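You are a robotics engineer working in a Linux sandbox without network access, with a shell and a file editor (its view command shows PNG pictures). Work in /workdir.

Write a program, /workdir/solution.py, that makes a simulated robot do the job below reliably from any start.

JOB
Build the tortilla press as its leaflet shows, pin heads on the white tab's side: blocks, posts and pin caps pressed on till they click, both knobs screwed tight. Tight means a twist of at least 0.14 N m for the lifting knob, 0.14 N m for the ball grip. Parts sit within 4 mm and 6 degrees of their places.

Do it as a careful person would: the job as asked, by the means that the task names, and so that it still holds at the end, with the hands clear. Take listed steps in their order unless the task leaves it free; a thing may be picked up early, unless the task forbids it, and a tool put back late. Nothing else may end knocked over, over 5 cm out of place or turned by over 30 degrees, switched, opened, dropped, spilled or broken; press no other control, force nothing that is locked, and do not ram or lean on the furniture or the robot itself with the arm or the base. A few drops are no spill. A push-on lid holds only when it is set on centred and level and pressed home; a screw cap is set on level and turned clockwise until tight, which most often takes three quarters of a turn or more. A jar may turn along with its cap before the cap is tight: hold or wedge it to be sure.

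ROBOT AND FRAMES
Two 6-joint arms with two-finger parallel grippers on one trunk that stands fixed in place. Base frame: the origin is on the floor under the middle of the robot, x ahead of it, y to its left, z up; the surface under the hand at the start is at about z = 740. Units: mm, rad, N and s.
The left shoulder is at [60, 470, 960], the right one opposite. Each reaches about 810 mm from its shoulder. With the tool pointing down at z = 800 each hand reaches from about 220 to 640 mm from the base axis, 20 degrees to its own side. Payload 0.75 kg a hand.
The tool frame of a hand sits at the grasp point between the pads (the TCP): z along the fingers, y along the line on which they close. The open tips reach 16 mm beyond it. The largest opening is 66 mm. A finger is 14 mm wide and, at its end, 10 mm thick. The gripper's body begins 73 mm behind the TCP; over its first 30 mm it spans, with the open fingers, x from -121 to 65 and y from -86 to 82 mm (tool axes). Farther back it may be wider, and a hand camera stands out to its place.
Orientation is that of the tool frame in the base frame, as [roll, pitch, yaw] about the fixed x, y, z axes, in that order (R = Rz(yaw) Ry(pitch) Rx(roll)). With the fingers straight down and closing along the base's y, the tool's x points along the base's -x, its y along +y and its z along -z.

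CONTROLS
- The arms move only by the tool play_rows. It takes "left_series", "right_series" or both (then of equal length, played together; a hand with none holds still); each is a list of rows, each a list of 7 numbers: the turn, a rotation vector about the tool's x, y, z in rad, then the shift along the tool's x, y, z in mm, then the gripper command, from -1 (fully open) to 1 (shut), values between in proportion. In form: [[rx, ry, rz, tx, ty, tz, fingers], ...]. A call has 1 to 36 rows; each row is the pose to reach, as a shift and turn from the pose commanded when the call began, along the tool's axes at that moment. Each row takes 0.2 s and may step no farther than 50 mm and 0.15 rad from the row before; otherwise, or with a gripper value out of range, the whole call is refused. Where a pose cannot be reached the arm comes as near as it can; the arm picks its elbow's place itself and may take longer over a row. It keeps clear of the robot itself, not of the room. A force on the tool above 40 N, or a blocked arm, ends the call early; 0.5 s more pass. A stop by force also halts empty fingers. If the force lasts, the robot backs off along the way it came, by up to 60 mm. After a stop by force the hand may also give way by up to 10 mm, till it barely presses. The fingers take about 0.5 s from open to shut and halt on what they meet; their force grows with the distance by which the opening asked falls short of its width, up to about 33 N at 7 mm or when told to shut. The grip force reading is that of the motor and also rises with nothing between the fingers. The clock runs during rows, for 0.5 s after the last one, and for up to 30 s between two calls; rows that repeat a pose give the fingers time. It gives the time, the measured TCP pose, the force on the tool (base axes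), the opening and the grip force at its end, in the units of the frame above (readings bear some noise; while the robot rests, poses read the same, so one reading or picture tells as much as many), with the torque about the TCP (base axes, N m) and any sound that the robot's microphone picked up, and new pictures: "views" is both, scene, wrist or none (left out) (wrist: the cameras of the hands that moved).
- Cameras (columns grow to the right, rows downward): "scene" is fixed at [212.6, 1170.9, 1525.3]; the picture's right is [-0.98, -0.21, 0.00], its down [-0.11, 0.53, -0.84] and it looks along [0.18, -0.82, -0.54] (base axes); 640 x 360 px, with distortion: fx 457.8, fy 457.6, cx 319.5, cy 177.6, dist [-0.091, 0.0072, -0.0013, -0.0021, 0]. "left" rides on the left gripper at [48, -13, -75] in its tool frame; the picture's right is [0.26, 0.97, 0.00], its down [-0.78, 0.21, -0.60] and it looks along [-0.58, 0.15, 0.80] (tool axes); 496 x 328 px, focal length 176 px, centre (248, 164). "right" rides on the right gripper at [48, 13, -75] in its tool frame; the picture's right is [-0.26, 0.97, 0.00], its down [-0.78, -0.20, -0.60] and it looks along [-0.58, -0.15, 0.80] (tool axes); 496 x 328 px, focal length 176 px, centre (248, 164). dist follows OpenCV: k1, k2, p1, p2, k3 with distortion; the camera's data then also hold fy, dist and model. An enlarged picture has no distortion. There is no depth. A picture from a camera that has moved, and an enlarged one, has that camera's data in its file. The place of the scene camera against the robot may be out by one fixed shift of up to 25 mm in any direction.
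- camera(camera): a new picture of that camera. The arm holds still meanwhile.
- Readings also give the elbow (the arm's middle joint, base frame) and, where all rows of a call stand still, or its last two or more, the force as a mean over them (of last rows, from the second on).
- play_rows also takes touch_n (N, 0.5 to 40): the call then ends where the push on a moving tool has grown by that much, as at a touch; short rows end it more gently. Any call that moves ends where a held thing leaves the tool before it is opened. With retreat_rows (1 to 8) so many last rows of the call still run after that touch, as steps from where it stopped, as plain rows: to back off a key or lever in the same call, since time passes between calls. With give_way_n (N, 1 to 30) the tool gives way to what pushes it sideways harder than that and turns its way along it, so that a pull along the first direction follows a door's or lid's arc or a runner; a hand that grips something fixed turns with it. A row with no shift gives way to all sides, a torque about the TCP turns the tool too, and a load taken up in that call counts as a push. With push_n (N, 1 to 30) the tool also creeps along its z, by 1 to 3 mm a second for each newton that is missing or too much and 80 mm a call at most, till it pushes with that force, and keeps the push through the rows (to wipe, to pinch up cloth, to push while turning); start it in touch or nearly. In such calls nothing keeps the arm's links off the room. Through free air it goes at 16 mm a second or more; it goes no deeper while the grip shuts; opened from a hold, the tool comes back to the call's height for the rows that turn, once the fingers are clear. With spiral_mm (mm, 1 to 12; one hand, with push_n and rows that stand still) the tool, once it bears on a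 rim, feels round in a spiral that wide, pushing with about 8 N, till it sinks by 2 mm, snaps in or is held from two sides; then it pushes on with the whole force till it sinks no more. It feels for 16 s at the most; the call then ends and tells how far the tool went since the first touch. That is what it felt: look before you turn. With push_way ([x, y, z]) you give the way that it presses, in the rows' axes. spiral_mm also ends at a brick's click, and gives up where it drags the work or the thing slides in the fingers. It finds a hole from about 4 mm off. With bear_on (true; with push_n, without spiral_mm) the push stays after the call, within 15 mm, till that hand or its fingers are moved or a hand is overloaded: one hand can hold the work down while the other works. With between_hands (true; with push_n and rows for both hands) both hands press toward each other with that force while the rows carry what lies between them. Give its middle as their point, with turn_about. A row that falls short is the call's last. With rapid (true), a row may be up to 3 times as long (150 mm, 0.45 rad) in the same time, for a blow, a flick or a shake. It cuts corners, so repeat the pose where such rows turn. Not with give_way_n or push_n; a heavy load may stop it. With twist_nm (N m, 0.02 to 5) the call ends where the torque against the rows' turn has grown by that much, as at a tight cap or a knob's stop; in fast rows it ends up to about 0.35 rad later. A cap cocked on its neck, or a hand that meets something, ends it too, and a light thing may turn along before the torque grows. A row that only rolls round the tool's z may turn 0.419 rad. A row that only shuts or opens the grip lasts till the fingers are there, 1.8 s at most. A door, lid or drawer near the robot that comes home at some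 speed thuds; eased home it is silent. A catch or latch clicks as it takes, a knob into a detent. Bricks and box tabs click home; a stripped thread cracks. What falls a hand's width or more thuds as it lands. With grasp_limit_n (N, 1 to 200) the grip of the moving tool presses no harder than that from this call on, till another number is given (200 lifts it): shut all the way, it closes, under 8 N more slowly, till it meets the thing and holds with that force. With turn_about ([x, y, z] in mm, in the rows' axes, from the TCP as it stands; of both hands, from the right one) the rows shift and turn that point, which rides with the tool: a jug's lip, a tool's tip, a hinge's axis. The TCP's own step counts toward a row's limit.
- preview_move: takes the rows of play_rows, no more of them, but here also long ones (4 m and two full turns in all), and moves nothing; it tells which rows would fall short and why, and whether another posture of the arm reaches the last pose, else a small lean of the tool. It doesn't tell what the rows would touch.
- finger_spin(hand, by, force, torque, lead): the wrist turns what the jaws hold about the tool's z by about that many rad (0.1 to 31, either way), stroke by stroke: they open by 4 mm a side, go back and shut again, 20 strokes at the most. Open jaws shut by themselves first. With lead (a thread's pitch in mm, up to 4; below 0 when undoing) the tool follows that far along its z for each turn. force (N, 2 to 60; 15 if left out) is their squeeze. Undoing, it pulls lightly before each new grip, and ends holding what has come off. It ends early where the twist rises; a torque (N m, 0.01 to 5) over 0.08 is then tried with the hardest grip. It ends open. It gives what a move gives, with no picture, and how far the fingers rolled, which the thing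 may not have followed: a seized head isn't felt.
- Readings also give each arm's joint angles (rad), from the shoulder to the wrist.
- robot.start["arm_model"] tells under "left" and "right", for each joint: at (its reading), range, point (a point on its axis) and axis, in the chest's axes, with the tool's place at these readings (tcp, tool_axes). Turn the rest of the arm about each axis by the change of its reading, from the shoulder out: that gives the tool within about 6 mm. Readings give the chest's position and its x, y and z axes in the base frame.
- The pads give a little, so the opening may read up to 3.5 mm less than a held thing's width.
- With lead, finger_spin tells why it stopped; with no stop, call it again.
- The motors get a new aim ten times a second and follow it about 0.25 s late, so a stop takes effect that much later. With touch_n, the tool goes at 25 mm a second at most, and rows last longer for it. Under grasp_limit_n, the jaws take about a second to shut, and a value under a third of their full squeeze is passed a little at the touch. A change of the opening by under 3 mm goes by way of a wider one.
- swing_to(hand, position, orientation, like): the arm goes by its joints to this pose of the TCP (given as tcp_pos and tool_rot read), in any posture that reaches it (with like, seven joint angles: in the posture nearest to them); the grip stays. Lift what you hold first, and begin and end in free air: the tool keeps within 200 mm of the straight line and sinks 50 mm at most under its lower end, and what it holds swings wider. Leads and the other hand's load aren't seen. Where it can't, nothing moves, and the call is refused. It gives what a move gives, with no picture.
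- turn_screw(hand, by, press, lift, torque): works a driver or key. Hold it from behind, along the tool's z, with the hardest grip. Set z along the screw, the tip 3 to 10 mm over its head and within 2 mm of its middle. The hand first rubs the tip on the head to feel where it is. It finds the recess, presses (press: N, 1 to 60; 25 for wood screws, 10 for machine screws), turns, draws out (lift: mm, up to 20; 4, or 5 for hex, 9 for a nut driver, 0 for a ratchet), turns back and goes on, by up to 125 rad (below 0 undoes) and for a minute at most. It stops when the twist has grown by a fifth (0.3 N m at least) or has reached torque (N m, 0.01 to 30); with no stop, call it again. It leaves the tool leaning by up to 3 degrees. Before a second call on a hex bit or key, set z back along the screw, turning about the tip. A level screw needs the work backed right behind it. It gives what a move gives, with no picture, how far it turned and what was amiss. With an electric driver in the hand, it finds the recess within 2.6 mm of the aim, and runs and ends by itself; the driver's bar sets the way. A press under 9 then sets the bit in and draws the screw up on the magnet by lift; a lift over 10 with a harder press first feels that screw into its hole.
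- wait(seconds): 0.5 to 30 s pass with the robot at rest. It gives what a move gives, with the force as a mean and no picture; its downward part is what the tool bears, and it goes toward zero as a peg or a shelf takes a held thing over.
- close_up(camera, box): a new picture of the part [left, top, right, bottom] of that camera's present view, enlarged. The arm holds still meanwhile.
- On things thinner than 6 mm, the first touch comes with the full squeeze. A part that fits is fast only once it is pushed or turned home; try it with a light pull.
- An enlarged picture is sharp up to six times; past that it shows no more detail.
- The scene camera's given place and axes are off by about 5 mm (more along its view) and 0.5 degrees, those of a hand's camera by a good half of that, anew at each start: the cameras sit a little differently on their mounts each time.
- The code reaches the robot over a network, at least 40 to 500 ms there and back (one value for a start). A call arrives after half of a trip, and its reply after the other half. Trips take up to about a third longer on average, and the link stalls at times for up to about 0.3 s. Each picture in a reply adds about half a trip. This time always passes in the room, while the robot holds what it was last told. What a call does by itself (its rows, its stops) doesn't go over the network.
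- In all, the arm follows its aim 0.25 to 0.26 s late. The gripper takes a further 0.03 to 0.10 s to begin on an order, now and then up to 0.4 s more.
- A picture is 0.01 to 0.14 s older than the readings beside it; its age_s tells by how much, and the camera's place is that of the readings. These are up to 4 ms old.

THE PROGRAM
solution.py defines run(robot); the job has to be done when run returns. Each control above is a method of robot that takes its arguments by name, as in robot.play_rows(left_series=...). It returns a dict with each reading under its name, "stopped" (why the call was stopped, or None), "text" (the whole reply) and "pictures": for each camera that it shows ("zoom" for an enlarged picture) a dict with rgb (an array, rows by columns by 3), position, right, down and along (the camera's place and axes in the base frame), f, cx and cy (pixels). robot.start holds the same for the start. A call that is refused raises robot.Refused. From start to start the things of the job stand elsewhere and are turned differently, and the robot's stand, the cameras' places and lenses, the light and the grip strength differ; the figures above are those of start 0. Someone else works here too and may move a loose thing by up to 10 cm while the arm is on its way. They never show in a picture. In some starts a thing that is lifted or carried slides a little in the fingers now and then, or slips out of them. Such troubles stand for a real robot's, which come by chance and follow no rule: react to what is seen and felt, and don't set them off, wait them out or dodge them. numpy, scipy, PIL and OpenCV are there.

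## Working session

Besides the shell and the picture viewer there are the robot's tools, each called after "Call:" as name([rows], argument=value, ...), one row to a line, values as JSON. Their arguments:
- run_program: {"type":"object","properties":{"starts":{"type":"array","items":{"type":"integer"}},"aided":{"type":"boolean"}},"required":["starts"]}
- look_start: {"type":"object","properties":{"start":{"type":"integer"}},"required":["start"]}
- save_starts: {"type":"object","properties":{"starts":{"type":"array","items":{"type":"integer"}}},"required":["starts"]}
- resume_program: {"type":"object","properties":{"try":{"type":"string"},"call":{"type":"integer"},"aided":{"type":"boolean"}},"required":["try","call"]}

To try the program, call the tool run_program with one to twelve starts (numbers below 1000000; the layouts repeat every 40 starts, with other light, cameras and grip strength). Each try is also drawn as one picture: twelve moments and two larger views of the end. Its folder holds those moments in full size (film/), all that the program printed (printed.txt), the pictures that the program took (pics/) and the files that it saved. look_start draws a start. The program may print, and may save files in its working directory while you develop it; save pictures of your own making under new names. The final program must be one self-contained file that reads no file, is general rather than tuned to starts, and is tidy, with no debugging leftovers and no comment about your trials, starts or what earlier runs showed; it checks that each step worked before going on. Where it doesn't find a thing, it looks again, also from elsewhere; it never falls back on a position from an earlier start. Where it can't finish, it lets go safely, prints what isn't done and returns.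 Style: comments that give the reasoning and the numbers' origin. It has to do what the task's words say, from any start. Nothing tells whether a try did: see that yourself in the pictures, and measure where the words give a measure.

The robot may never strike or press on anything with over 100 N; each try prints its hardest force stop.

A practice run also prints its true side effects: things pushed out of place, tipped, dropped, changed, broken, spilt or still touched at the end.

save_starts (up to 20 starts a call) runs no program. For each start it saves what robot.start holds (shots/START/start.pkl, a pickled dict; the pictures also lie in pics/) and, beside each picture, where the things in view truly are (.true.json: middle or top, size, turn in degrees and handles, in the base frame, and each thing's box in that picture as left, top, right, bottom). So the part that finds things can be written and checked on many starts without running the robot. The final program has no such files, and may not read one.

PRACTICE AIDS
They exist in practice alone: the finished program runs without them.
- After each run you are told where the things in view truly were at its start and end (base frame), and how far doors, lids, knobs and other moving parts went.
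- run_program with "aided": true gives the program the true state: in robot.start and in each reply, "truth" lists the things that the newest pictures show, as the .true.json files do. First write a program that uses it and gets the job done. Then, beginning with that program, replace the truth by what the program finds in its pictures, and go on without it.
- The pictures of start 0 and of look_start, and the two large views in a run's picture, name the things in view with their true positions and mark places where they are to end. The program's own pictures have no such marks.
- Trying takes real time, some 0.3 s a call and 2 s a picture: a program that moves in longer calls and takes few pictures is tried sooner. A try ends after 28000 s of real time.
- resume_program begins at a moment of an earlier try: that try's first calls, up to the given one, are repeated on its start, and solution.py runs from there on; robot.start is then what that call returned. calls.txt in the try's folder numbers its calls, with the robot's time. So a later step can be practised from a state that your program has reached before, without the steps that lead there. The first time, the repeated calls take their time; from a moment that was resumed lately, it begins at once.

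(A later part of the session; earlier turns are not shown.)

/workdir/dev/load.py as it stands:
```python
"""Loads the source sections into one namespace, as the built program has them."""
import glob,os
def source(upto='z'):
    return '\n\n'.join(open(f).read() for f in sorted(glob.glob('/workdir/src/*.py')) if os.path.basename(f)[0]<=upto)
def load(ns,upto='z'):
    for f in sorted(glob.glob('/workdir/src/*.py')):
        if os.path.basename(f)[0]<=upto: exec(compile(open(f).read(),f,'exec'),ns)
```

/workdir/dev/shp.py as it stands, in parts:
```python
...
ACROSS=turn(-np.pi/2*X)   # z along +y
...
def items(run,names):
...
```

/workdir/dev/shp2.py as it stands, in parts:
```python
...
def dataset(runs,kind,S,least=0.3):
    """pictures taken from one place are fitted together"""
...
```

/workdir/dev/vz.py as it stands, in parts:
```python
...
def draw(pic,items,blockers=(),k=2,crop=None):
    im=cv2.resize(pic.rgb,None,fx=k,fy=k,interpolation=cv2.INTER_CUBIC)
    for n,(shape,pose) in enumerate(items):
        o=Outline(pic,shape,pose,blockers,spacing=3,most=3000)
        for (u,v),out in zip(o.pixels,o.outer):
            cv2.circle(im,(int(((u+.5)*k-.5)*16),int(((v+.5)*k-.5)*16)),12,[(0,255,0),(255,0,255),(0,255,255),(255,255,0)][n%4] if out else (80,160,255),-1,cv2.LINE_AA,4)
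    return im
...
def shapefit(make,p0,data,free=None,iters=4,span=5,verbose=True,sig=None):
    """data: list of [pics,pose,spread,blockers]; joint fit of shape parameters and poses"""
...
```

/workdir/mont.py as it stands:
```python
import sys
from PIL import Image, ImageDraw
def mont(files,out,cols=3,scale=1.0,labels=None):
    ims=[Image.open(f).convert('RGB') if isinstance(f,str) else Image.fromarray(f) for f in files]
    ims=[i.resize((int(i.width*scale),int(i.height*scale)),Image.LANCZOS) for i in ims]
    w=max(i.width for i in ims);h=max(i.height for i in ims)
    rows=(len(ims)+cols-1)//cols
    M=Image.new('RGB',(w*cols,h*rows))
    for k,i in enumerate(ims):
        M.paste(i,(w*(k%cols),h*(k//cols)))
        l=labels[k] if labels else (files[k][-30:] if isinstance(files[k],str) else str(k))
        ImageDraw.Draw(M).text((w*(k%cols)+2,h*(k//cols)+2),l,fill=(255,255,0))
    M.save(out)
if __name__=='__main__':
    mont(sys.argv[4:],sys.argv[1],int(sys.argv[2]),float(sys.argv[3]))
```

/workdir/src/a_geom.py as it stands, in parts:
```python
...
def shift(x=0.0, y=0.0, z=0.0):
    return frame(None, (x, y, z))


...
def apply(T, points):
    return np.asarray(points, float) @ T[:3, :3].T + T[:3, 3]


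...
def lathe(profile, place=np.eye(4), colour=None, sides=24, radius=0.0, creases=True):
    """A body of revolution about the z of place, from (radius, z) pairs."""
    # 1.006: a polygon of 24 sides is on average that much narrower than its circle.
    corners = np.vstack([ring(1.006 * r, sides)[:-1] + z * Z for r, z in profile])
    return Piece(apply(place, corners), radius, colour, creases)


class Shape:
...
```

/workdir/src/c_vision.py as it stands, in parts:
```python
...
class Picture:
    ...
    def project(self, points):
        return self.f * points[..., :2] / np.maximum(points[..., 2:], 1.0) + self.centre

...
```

View /workdir/start0/pics/000_scene.png

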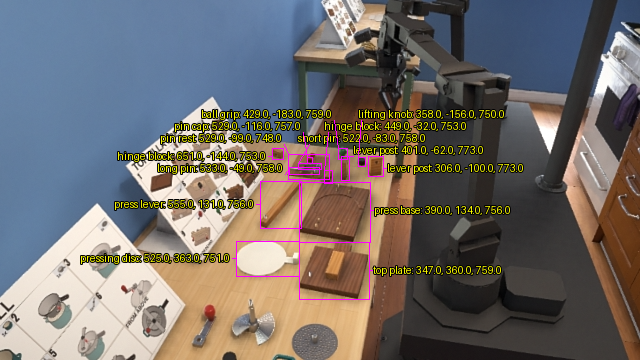

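```bash
cd /workdir && ls v runs pics; ls runs/* | head -80; cat dev/shp2.py dev/shp3.py dev/shp4.py dev/vz.py
```

```text
pics:

runs:
002_start1
003_start1
004_start1
005_start1
006_start1
007_start1
007_start2
007_start3
008_start1
008_start2
009_start1
010_start1
011_start1
011_start2
012_start1
012_start2
012_start3

v:
a.png
a.txt
b.png
basefits.pkl
block.png
c.png
d.png
e.png
post.png
runs/002_start1:
pics

runs/003_start1:
calls.txt
film
film.png
pics
printed.txt
solution.py

runs/004_start1:
calls.txt
film
film.png
pics
printed.txt
solution.py

runs/005_start1:
calls.txt
film
film.png
pics
printed.txt
solution.py

runs/006_start1:
calls.txt
film
film.png
log.pkl
pics
printed.txt
solution.py

runs/007_start1:
calls.txt
film
film.png
log.pkl
pics
printed.txt
solution.py

runs/007_start2:
calls.txt
film
film.png
log.pkl
pics
printed.txt
solution.py

runs/007_start3:
calls.txt
film
film.png
log.pkl
pics
printed.txt
solution.py

runs/008_start1:
calls.txt
film
film.png
pics
printed.txt
solution.py

runs/008_start2:
calls.txt
film
film.png
pics
printed.txt
solution.py

runs/009_start1:
import sys; sys.path.insert(0,'/workdir/dev')
from vz import *
import shp
from PIL import Image
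def picture(run,n,tint):
    ns=[int(l.split()[0]) for l in open(run+'/calls.txt') if 'close_up' in l]; f=sorted(glob.glob(f'{run}/pics/*_zoom.png'),key=lambda f:int(f.split('/')[-1][:-9]))[ns.index(n)]; j=json.load(open(f[:-4]+'.json')); j['rgb']=np.array(Image.open(f).convert('RGB')); return Picture(j,tint)
def dataset(runs,kind,S,least=0.3):
    """pictures taken from one place are fitted together"""
    out=[]
    for run in runs:
        F=[f for f in pickle.load(open(run+'/fits.pkl','rb')) if f['kind']==kind]; groups=[]
        for f in F:
            if groups and np.linalg.norm(own_difference(groups[-1][0]['guess'],f['guess'])[:3])<15 and np.linalg.norm(own_difference(groups[-1][0]['guess'],f['guess'])[3:])<.1: groups[-1].append(f)
            else: groups.append([f])
        for g in groups:
            pics=[picture(run,*f['pics'][0][:2]) for f in g]; f=g[0]
            bl=[(fingers(round(f['gap'])),f['bl'][0][1])]+[(SHAPES[k],T) for k,T in f['bl'][1:] if k!='rest']
            sp=spread_of(2,1); fit=Fit(pics,S,f['pose'],sp,bl,slide=False)
            if fit.support>least: out.append([pics,fit.pose,sp,bl])
    return out
def show(data,S,out='v/a.png',cols=4,scale=0.48,pick=None):
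    ims=[draw(p,[(S,d[1])],d[3]) for d in data for p in d[0]]
    mont(ims if pick is None else [ims[i] for i in pick],out,cols,scale)
if __name__=='__main__':
    d=dataset(['keep_011_1'],'plate',shp.plate()); show(d,shp.plate())
from shp2 import *
def plate(L=68,W=70,H=20,bl=40,bw=14,bh=38,bx=0,tw=21,tx=-92,tz=10,tr=9.5,hr=4.5,sx=40,sy=-50,sr=3,sh=32,r=1.):
    return Shape([box((-L,L),(-W,W),(0,H),r,'dark'),box((bx-bl,bx+bl),(-bw,bw),(H-.5,bh),r,'oak'),slab(arc(tx,tz,tr,90,270)+[(-L+1,tz-tr),(-L+1,tz+tr)],tw,0,'dark'),lathe([(sr,H-1),(sr,sh)],shift(sx,sy),'steel',12,creases=False)],cross_hole(tx,tz,tw,hr))
def base(H=20,xa=80,xb=104,yp=19,yh=30,dr=2.9,dt=1.8,dz=28,dh=31,rr=65,rd=2,nw=12.5):
    ps=[box((-115,115),(-75,75),(0,H),1,'dark')]
    for x,y in [(xa,yp),(xb,yp),(-xa,yh),(-xb,yh)]:
        for s in (1,-1): ps.append(lathe([(dr,H-1),(dr,dz),(dt,dh)],shift(x,s*y),'dowel',12,creases=False))
    return Shape(ps)
def disc(R=64,t=3,nw=11,tw=11,ta=-96,tb=-80,H=22,r=1.5):
    return Shape([lathe([(R,0),(R,t)],colour='white',sides=48),box((-nw,nw),(ta+1,-62),(0,t-.4),0,'white'),box((-tw,tw),(ta,tb),(0,H),r,'white')])
def lever(L=112.5,W=10,H=20,hr=4.5,sx=-102.5,sr=3,sh=32,r=1.,hx=102.5):
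    return Shape([slab(arc(L-H/2,H/2,H/2-r,-90,90)+[(-L+r,r),(-L+r,H-r)],W,r,'oak'),lathe([(sr,H-1),(sr,sh)],shift(sx,0),'steel',12,creases=False)],cross_hole(hx,H/2,W,hr))
def upright(H=26,hz=12,hr=4.5,r=1.,L=20,W=8): return Shape([box((-L,L),(-W,W),(0,H),r,'oak')],cross_hole(0,hz,W,hr))
if __name__=='__main__':
  which=sys.argv[1]
  if which=='a':
    p=dict(L=68,H=20,bl=40,bw=14,bh=38,bx=0,tw=21,tx=-92,tz=10,tr=9.5,hr=4.5,sx=40,sy=-50,sr=3,sh=32)
    d=dataset(['keep_011_1'],'plate',plate(**p)); p=shapefit(plate,p,d,iters=6,span=8); show(d,plate(**p),pick=[0,1,4,9,10,11,14,17])
    p=dict(H=20,hr=4.5,sx=-102.5,sr=3,sh=32,hx=102.5,W=10)
    d=dataset(['keep_011_1'],'lever',lever(**p)); p=shapefit(lever,p,d,iters=5,span=8); show(d,lever(**p),'v/b.png')
  else:
    p=dict(t=3,nw=11,tw=11,ta=-96,tb=-80,H=22)
    d=dataset(['keep_011_1'],'disc',disc(**p)); p=shapefit(disc,p,d,iters=5,span=8); show(d,disc(**p),'v/c.png')
    for k,p in (('block',dict(H=26,hz=12,hr=4.5,W=8,r=1.)),('post',dict(H=65,hz=50,hr=4.5,W=8,r=1.))):
        d=dataset(['keep_011_2'],k,upright(**p)); p=shapefit(upright,p,d,iters=5,span=8); show(d,upright(**p),f'v/{k}.png',6,.32)
    p=dict(H=20,xa=80,xb=104,yp=19,yh=30,dr=2.9,dt=1.8,dz=28,dh=31)
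    d=dataset(['keep_011_1'],'base',base(**p)); p=shapefit(base,p,d,iters=4,span=5); show(d,base(**p),'v/d.png')
from shp2 import *
def pin(L=86,R=8.5,h=12,r=4,tl=3,tr=2.8): return Shape([lathe([(R-.5,-h),(R,-h+.5),(R,-.5),(R-.5,0)],colour='steel',creases=False),lathe([(r,-1),(r,L-tl),(tr,L)],colour='steel',sides=16,creases=False)])
def cap(R=8,H=15,hr=4.2): return Shape([lathe([(R,0),(R,H)],colour='red')],[(ring(hr,16),-Z)])
def knob(R=12.2,H=20): return Shape([lathe([(R,0),(R,H)],colour='black')])
def ball(R=15,zc=24,nr=8,Rz=15): 
    return Shape([lathe([(R*np.sin(a),zc-Rz*np.cos(a)) for a in np.linspace(0.4,np.pi-0.01,12)],colour='green',creases=False),lathe([(nr,0),(nr,14)],colour='green')])
def rest(H=6,L=68,W=55): return Shape([box((-L,L),(-W,W),(0,H),1,'oak')])
ims=[]
for k,mk,p,fix in (('long pin',pin,dict(h=12,r=4,tl=3,tr=2.8,R=8.5),dict(L=86)),('short pin',pin,dict(h=12,r=4,tl=3,tr=2.8,R=8.5),dict(L=64)),('cap',cap,dict(H=15,hr=4.2),{}),('knob',knob,dict(H=20),{}),('ball',ball,dict(zc=24,nr=8,Rz=15),{}),('rest',rest,dict(H=6,W=55),{})):
    m=lambda **q:mk(**q,**fix)
    d=dataset(['keep_012_2'],k,m(**p)); print(k,len(d)); p=shapefit(m,p,d,iters=5,span=8); ims+=[draw(x[0][0],[(m(**p),x[1])],x[3]) for x in d[:6 if k=='rest' else 2 if k in('knob','ball') else 2]]
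mont(ims,'v/a.png',4,.48)
import sys,pickle,glob,json; sys.path[:0]=['/workdir/dev','/workdir']
import load; load.load(globals())
from mont import mont
np.set_printoptions(precision=2,suppress=True,linewidth=200)
def draw(pic,items,blockers=(),k=2,crop=None):
    im=cv2.resize(pic.rgb,None,fx=k,fy=k,interpolation=cv2.INTER_CUBIC)
    for n,(shape,pose) in enumerate(items):
        o=Outline(pic,shape,pose,blockers,spacing=3,most=3000)
        for (u,v),out in zip(o.pixels,o.outer):
            cv2.circle(im,(int(((u+.5)*k-.5)*16),int(((v+.5)*k-.5)*16)),12,[(0,255,0),(255,0,255),(0,255,255),(255,255,0)][n%4] if out else (80,160,255),-1,cv2.LINE_AA,4)
    return im
def rpose(r,h):
    a,b,c=r[h+'_tool_rot']; return frame(rot(c*Z)@rot(b*Y)@rot(a*X),r[h+'_tcp_pos'])
def true_pose(t):
    return frame(rot(t['yaw']*DEG*Z),[t['centre'][0],t['centre'][1],t['foot_top_z'][0]])
def shapefit(make,p0,data,free=None,iters=4,span=5,verbose=True,sig=None):
    """data: list of [pics,pose,spread,blockers]; joint fit of shape parameters and poses"""
    p=dict(p0); free=free or list(p)
    for it in range(iters):
        shape=make(**p); H=np.zeros((len(free),)*2); g=np.zeros(len(free)); sup=[]
        alts=[make(**{**p,k:p[k]+0.2}) for k in free]
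        for d in data:
            pics,pose,spread,bl=d
            f=Fit(pics,shape,pose,spread,bl,slide=False); d[1]=pose=f.pose; sup.append(f.support)
            if f.support<0.3: continue
            A=[];b=[];w=[]
            for pic in pics:
                o=Outline(pic,shape,pose,bl,spacing=2,most=2000)
                if len(o.points)<5: continue
                off,st=pic.find_steps(o.pixels,o.normals,o.kinds,span if it<2 else 3)
                od=st*np.exp(-.5*(off/(span/1.5 if it<2 else 1.2))**2); i=od.argmax(1); n=np.arange(len(i))
                cols=[]
                for alt in alts:
                    s,e,out,pc=alt.edges(inv(pose)[:3,3]); s=pic.project(apply(pose,s)); e=pic.project(apply(pose,e))
                    dv=e-s; t=np.clip(((o.pixels[:,None]-s)*dv).sum(-1)/((dv*dv).sum(-1)+1e-9),0,1); c=s+t[...,None]*dv-o.pixels[:,None]
                    dist=np.linalg.norm(c,axis=-1)+20*np.abs(o.normals@unit(dv).T)+100*(pc[None]!=o.piece[:,None]); j=dist.argmin(1)
                    cols.append(np.where(dist[n,j]<8,(c[n,j]*o.normals).sum(1)/0.2,0))
                A.append(np.c_[np.einsum('nk,nkj->nj',o.normals,o.rates(pose)),np.array(cols).T]); b.append(off[n,i]); w.append(od[n,i]/(od[n,i]+.1)/8)
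            A=np.vstack(A);b=np.concatenate(b);w=np.concatenate(w)
            M=(A.T*w)@A; v=(A.T*w)@b; M[:6,:6]+=np.linalg.inv(spread); S=M[6:,:6]@np.linalg.inv(M[:6,:6])
            H+=M[6:,6:]-S@M[:6,6:]; g+=v[6:]-S@v[:6]
        H+=np.eye(len(free))*0.5
        st=np.linalg.solve(H,g)
        for k,s in zip(free,st): p[k]+=s
    if verbose: print(' '.join(f'{k}={p[k]:.2f}({s:.2f})' for k,s in zip(free,np.sqrt(np.diag(np.linalg.inv(H))))),'support',np.round(np.percentile(sup,[0,25,50,100]),2))
    return p

def classes(pic):
    col={'table':(230,210,150),'dark':(110,40,110),'oak':(255,130,0),'white':(255,255,255),'black':(30,30,30),'green':(0,200,0),'red':(255,0,0)}
    return np.clip(sum(pic.looks(k)[...,None]*np.array(c) for k,c in col.items()),0,255).astype(np.uint8)
```

View /workdir/v/a.png

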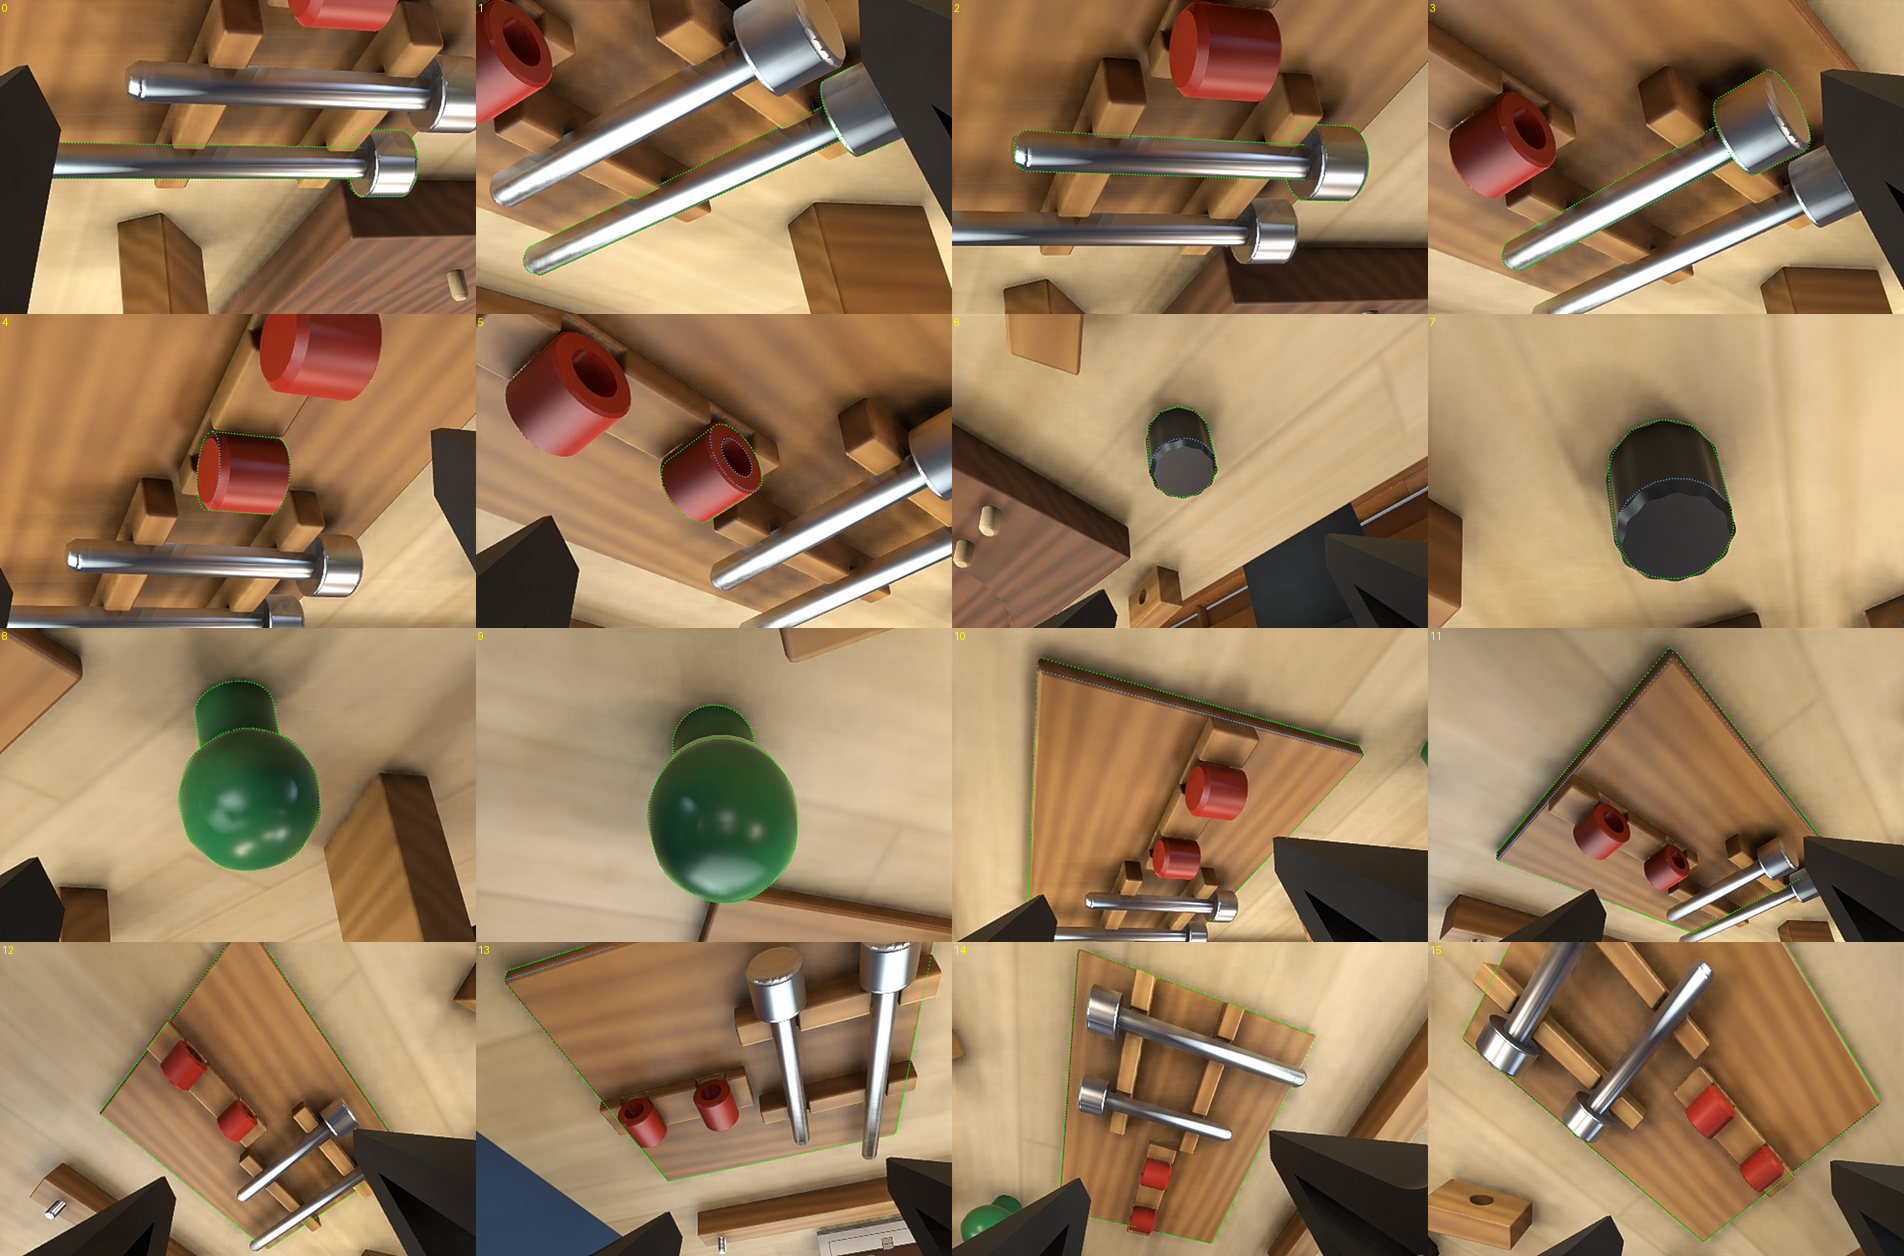

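```bash
cd /workdir && ls runs/00[2-5]*/pics | head -70; cat runs/003_start1/calls.txt | head -40
```

```text
runs/002_start1/pics:
000_left.json
000_left.png
000_right.json
000_right.png
000_scene.json
000_scene.png

runs/003_start1/pics:
000_left.json
000_left.png
000_right.json
000_right.png
000_scene.json
000_scene.png
001_zoom.json
001_zoom.png
002_zoom.json
002_zoom.png

runs/004_start1/pics:
000_left.json
000_left.png
000_right.json
000_right.png
000_scene.json
000_scene.png
001_zoom.json
001_zoom.png
002_zoom.json
002_zoom.png
003_zoom.json
003_zoom.png
004_zoom.json
004_zoom.png
005_zoom.json
005_zoom.png
006_zoom.json
006_zoom.png
007_zoom.json
007_zoom.png
008_zoom.json
008_zoom.png

runs/005_start1/pics:
000_left.json
000_left.png
000_right.json
000_right.png
000_scene.json
000_scene.png
073_right.json
073_right.png
074_right.json
074_right.png
075_zoom.json
075_zoom.png
076_zoom.json
076_zoom.png
077_zoom.json
077_zoom.png
1 0.1 s close_up
2 0.2 s close_up
```

```bash
cd /workdir && python3 mont.py v/a.png 3 1.0 runs/004_start1/pics/00[1-8]_zoom.png runs/005_start1/pics/07[5-7]_zoom.png; python3 -c "
from PIL import Image
print(Image.open('/workdir/v/a.png').size)"
```

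```text
(1920, 1432)
```

View /workdir/v/a.png

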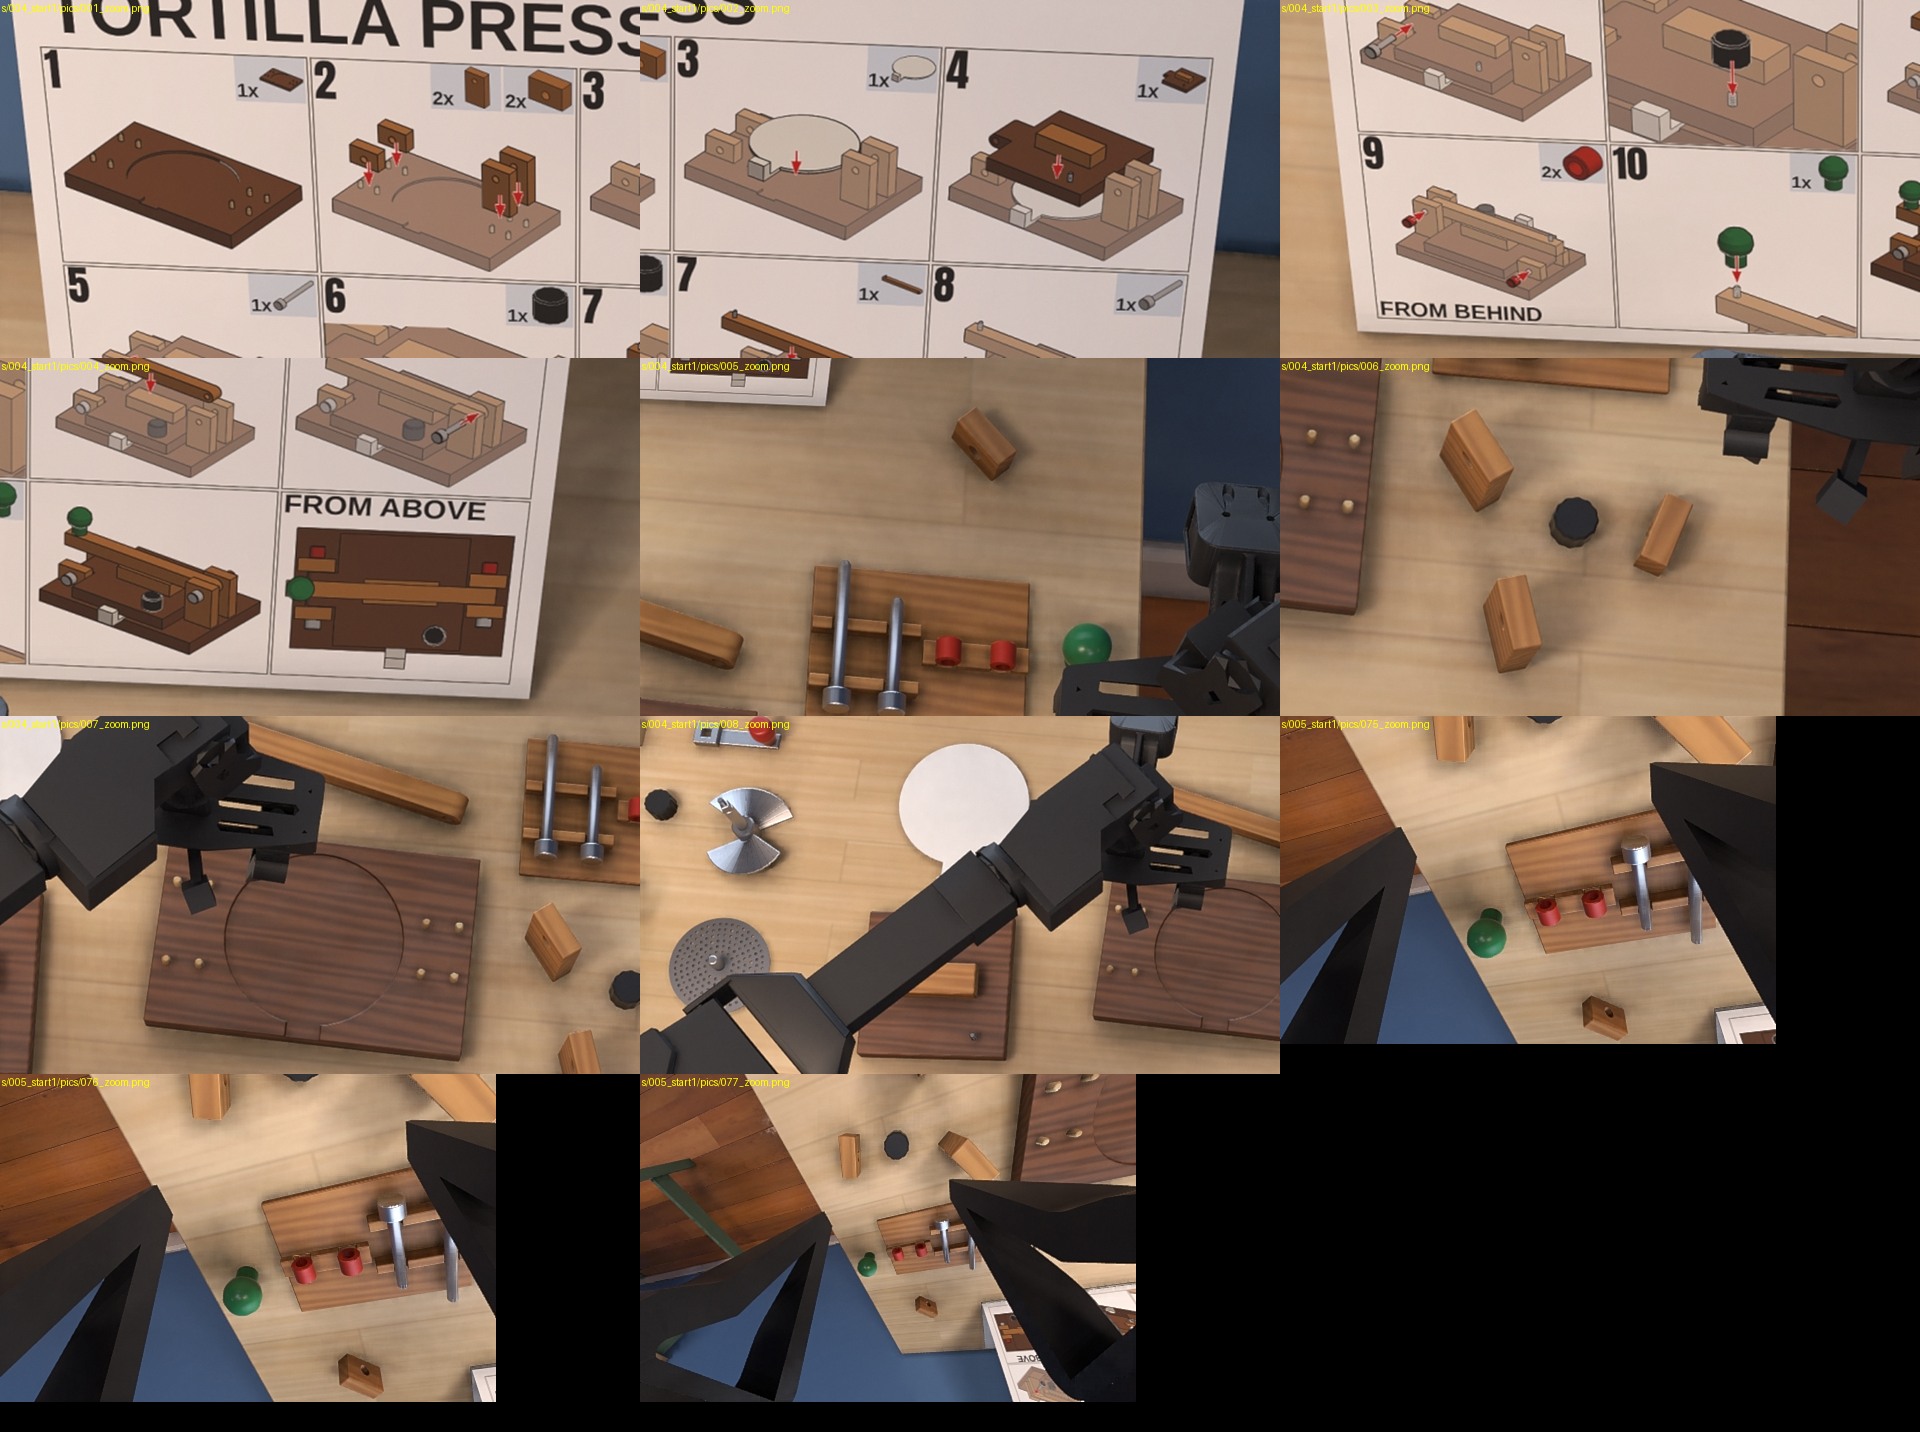

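```bash
cd /workdir && python3 - <<'E'
import json
d={}
for s in (1,13,18):
  for c in ('scene','left','right'):
    for t in json.load(open(f'shots/{s}/pics/000_{c}.true.json'))['things']:
        if t['name'] in('pin rest','long pin','short pin','pin cap') : d[s,t['name'],tuple(t['centre'])]=t
for k,t in d.items(): print(k,{a:b for a,b in t.items() if a not in('name','box','centre')})
E
cat > dev/shp5.py <<'E'
from shp2 import *
def rest(H=6,L=68,W=55,xa=-66,xb=1,y1=-30,y2=12,hw=4,top=16,ca=3,cb=66,cy=0,cw=6,ctop=13):
    return Shape([box((-L,L),(-W,W),(0,H),1,'oak'),box((xa,xb),(y1-hw,y1+hw),(H-1,top),.5),box((xa,xb),(y2-hw,y2+hw),(H-1,top),.5),box((ca,cb),(cy-cw,cy+cw),(H-1,ctop),.5)])
def rest0(H=6,L=68,W=55): return Shape([box((-L,L),(-W,W),(0,H),1,'oak')])
d=dataset(['keep_012_2'],'rest',rest0())
p=dict(xa=-66,xb=1,y1=-30,y2=12,hw=4,top=16,ca=3,cb=66,cy=0,cw=6,ctop=13)
ims=[]
for x in d:
    pic=x[0][0]; im=draw(pic,[(rest(**p),x[1])],x[3],k=3); c=(pic.project(apply(x[1],[0,0,10]))*3).astype(int); a=np.clip(c-[400,330],0,None); ims.append(im[a[1]:a[1]+660,a[0]:a[0]+800])
mont(ims,'v/a.png',3,.8)
E
python3 dev/shp5.py
```

```text
(1, 'long pin', (529.0, -60.0, 758.0)) {'size': [17.0, 17.0, 98.0], 'yaw': 90.0, 'tilt': 90, 'foot_top_z': [748.0, 768.0]}
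(1, 'short pin', (518.0, -94.0, 758.0)) {'size': [17.0, 17.0, 76.0], 'yaw': 90.0, 'tilt': 90, 'foot_top_z': [748.0, 768.0]}
(1, 'pin cap', (525.0, -127.0, 757.0)) {'size': [16.0, 16.0, 15.0], 'yaw': 90.0, 'tilt': 90, 'foot_top_z': [749.0, 765.0]}
(1, 'pin cap', (525.0, -161.0, 757.0)) {'size': [16.0, 16.0, 15.0], 'yaw': 90.0, 'tilt': 90, 'foot_top_z': [749.0, 765.0]}
(1, 'pin rest', (525.0, -110.0, 748.0)) {'size': [136.0, 110.0, 17.0], 'yaw': -90.0, 'tilt': 0, 'foot_top_z': [740.0, 757.0]}
(13, 'long pin', (529.0, -10.0, 758.0)) {'size': [17.0, 17.0, 98.0], 'yaw': 90.0, 'tilt': 90, 'foot_top_z': [748.0, 768.0]}
(13, 'short pin', (518.0, -44.0, 758.0)) {'size': [17.0, 17.0, 76.0], 'yaw': 90.0, 'tilt': 90, 'foot_top_z': [748.0, 768.0]}
(13, 'pin cap', (525.0, -77.0, 757.0)) {'size': [16.0, 16.0, 15.0], 'yaw': 90.0, 'tilt': 90, 'foot_top_z': [749.0, 765.0]}
(13, 'pin cap', (525.0, -111.0, 757.0)) {'size': [16.0, 16.0, 15.0], 'yaw': 90.0, 'tilt': 90, 'foot_top_z': [749.0, 765.0]}
(13, 'pin rest', (525.0, -60.0, 748.0)) {'size': [136.0, 110.0, 17.0], 'yaw': -90.0, 'tilt': 0, 'foot_top_z': [740.0, 757.0]}
(18, 'long pin', (579.0, 91.0, 758.0)) {'size': [17.0, 17.0, 98.0], 'yaw': 90.0, 'tilt': 90, 'foot_top_z': [748.0, 768.0]}
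(18, 'short pin', (568.0, 57.0, 758.0)) {'size': [17.0, 17.0, 76.0], 'yaw': 90.0, 'tilt': 90, 'foot_top_z': [748.0, 768.0]}
(18, 'pin cap', (575.0, 23.0, 757.0)) {'size': [16.0, 16.0, 15.0], 'yaw': 90.0, 'tilt': 90, 'foot_top_z': [749.0, 765.0]}
(18, 'pin cap', (575.0, -11.0, 757.0)) {'size': [16.0, 16.0, 15.0], 'yaw': 90.0, 'tilt': 90, 'foot_top_z': [749.0, 765.0]}
(18, 'pin rest', (575.0, 40.0, 748.0)) {'size': [136.0, 110.0, 17.0], 'yaw': -90.0, 'tilt': 0, 'foot_top_z': [740.0, 757.0]}
```

View /workdir/v/a.png

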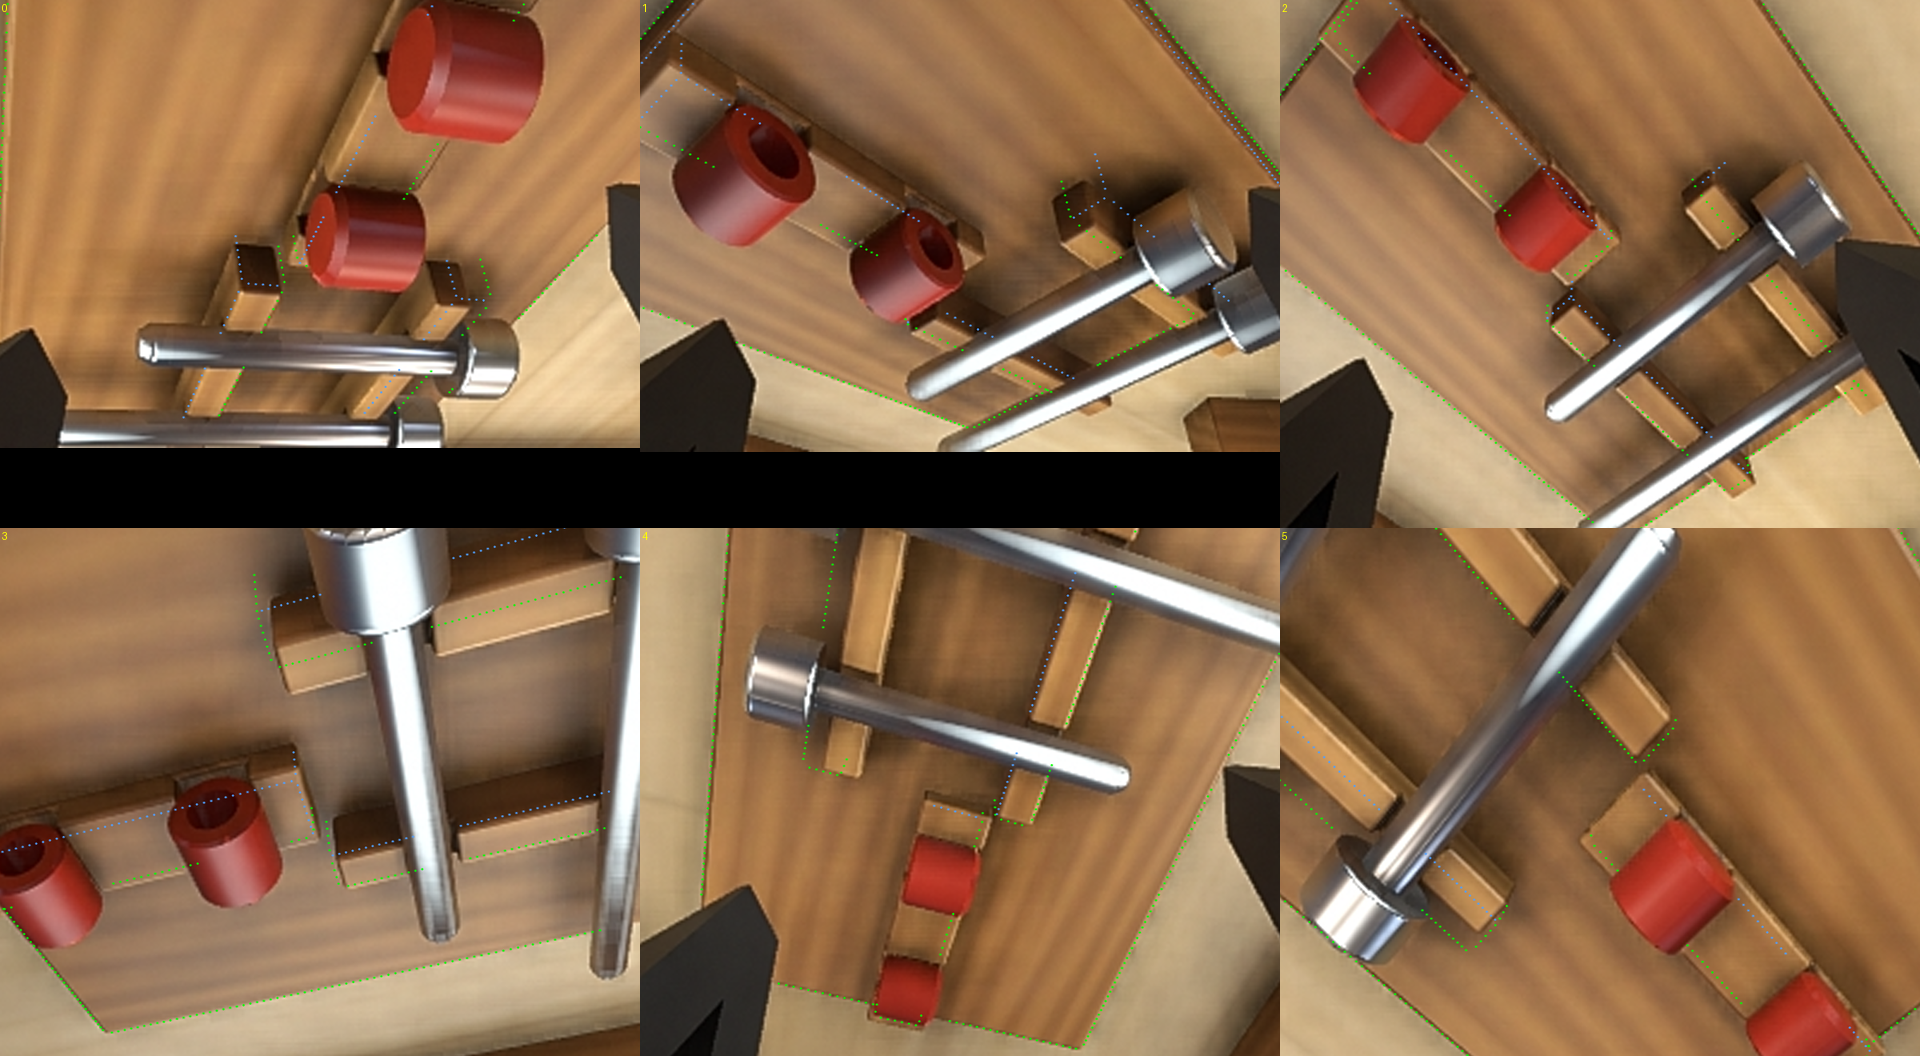

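```bash
cd /workdir && cat > dev/shp5.py <<'E'
from shp2 import *
def rest(H=6,L=68,W=55,xa=-66,xb=1,y1=-30,y2=12,hw=4,top=16,ca=3,cb=66,cy=0,cw=6,ctop=13):
    return Shape([box((-L,L),(-W,W),(0,H),1,'oak'),box((xa,xb),(y1-hw,y1+hw),(H-1,top),.5),box((xa,xb),(y2-hw,y2+hw),(H-1,top),.5),box((ca,cb),(cy-cw,cy+cw),(H-1,ctop),.5)])
def rest0(H=6,L=68,W=55): return Shape([box((-L,L),(-W,W),(0,H),1,'oak')])
d=dataset(['keep_012_2'],'rest',rest0())
p=dict(xa=-68,xb=0,y1=-25,y2=13,hw=4,top=17,ca=2,cb=68,cy=0,cw=7.5,ctop=11.5)
p=shapefit(rest,p,d,iters=6,span=7)
def pin(L=86,R=8.5,h=12,r=4,tl=2,tr=2.7): return Shape([lathe([(R-.5,-h),(R,-h+.5),(R,-.5),(R-.5,0)],colour='steel',creases=False),lathe([(r,-1),(r,L-tl),(tr,L)],colour='steel',sides=16,creases=False)])
ims=[]
P=lambda x,y,z:shift(x,y,z)@ACROSS
for x in d:
    pic=x[0][0]; im=draw(pic,[(rest(**p),x[1]),(pin(),x[1]@P(-51,-33,18)),(pin(64),x[1]@P(-17,-33,18)),(SHAPES['cap'],x[1]@P(17,-7.5,17)),(SHAPES['cap'],x[1]@P(51,-7.5,17))],x[3],k=3); c=(pic.project(apply(x[1],[0,0,10]))*3).astype(int); a=np.clip(c-[400,330],0,None); ims.append(im[a[1]:a[1]+660,a[0]:a[0]+800])
mont(ims,'v/a.png',3,.8)
E
python3 dev/shp5.py
```

```text
xa=-67.95(0.14) xb=-0.31(0.15) y1=-25.77(0.10) y2=12.35(0.12) hw=3.75(0.04) top=17.03(0.19) ca=2.24(0.20) cb=67.96(0.09) cy=0.44(0.10) cw=7.82(0.06) ctop=12.56(0.15) support [0.79 0.8  0.85 0.88]
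```

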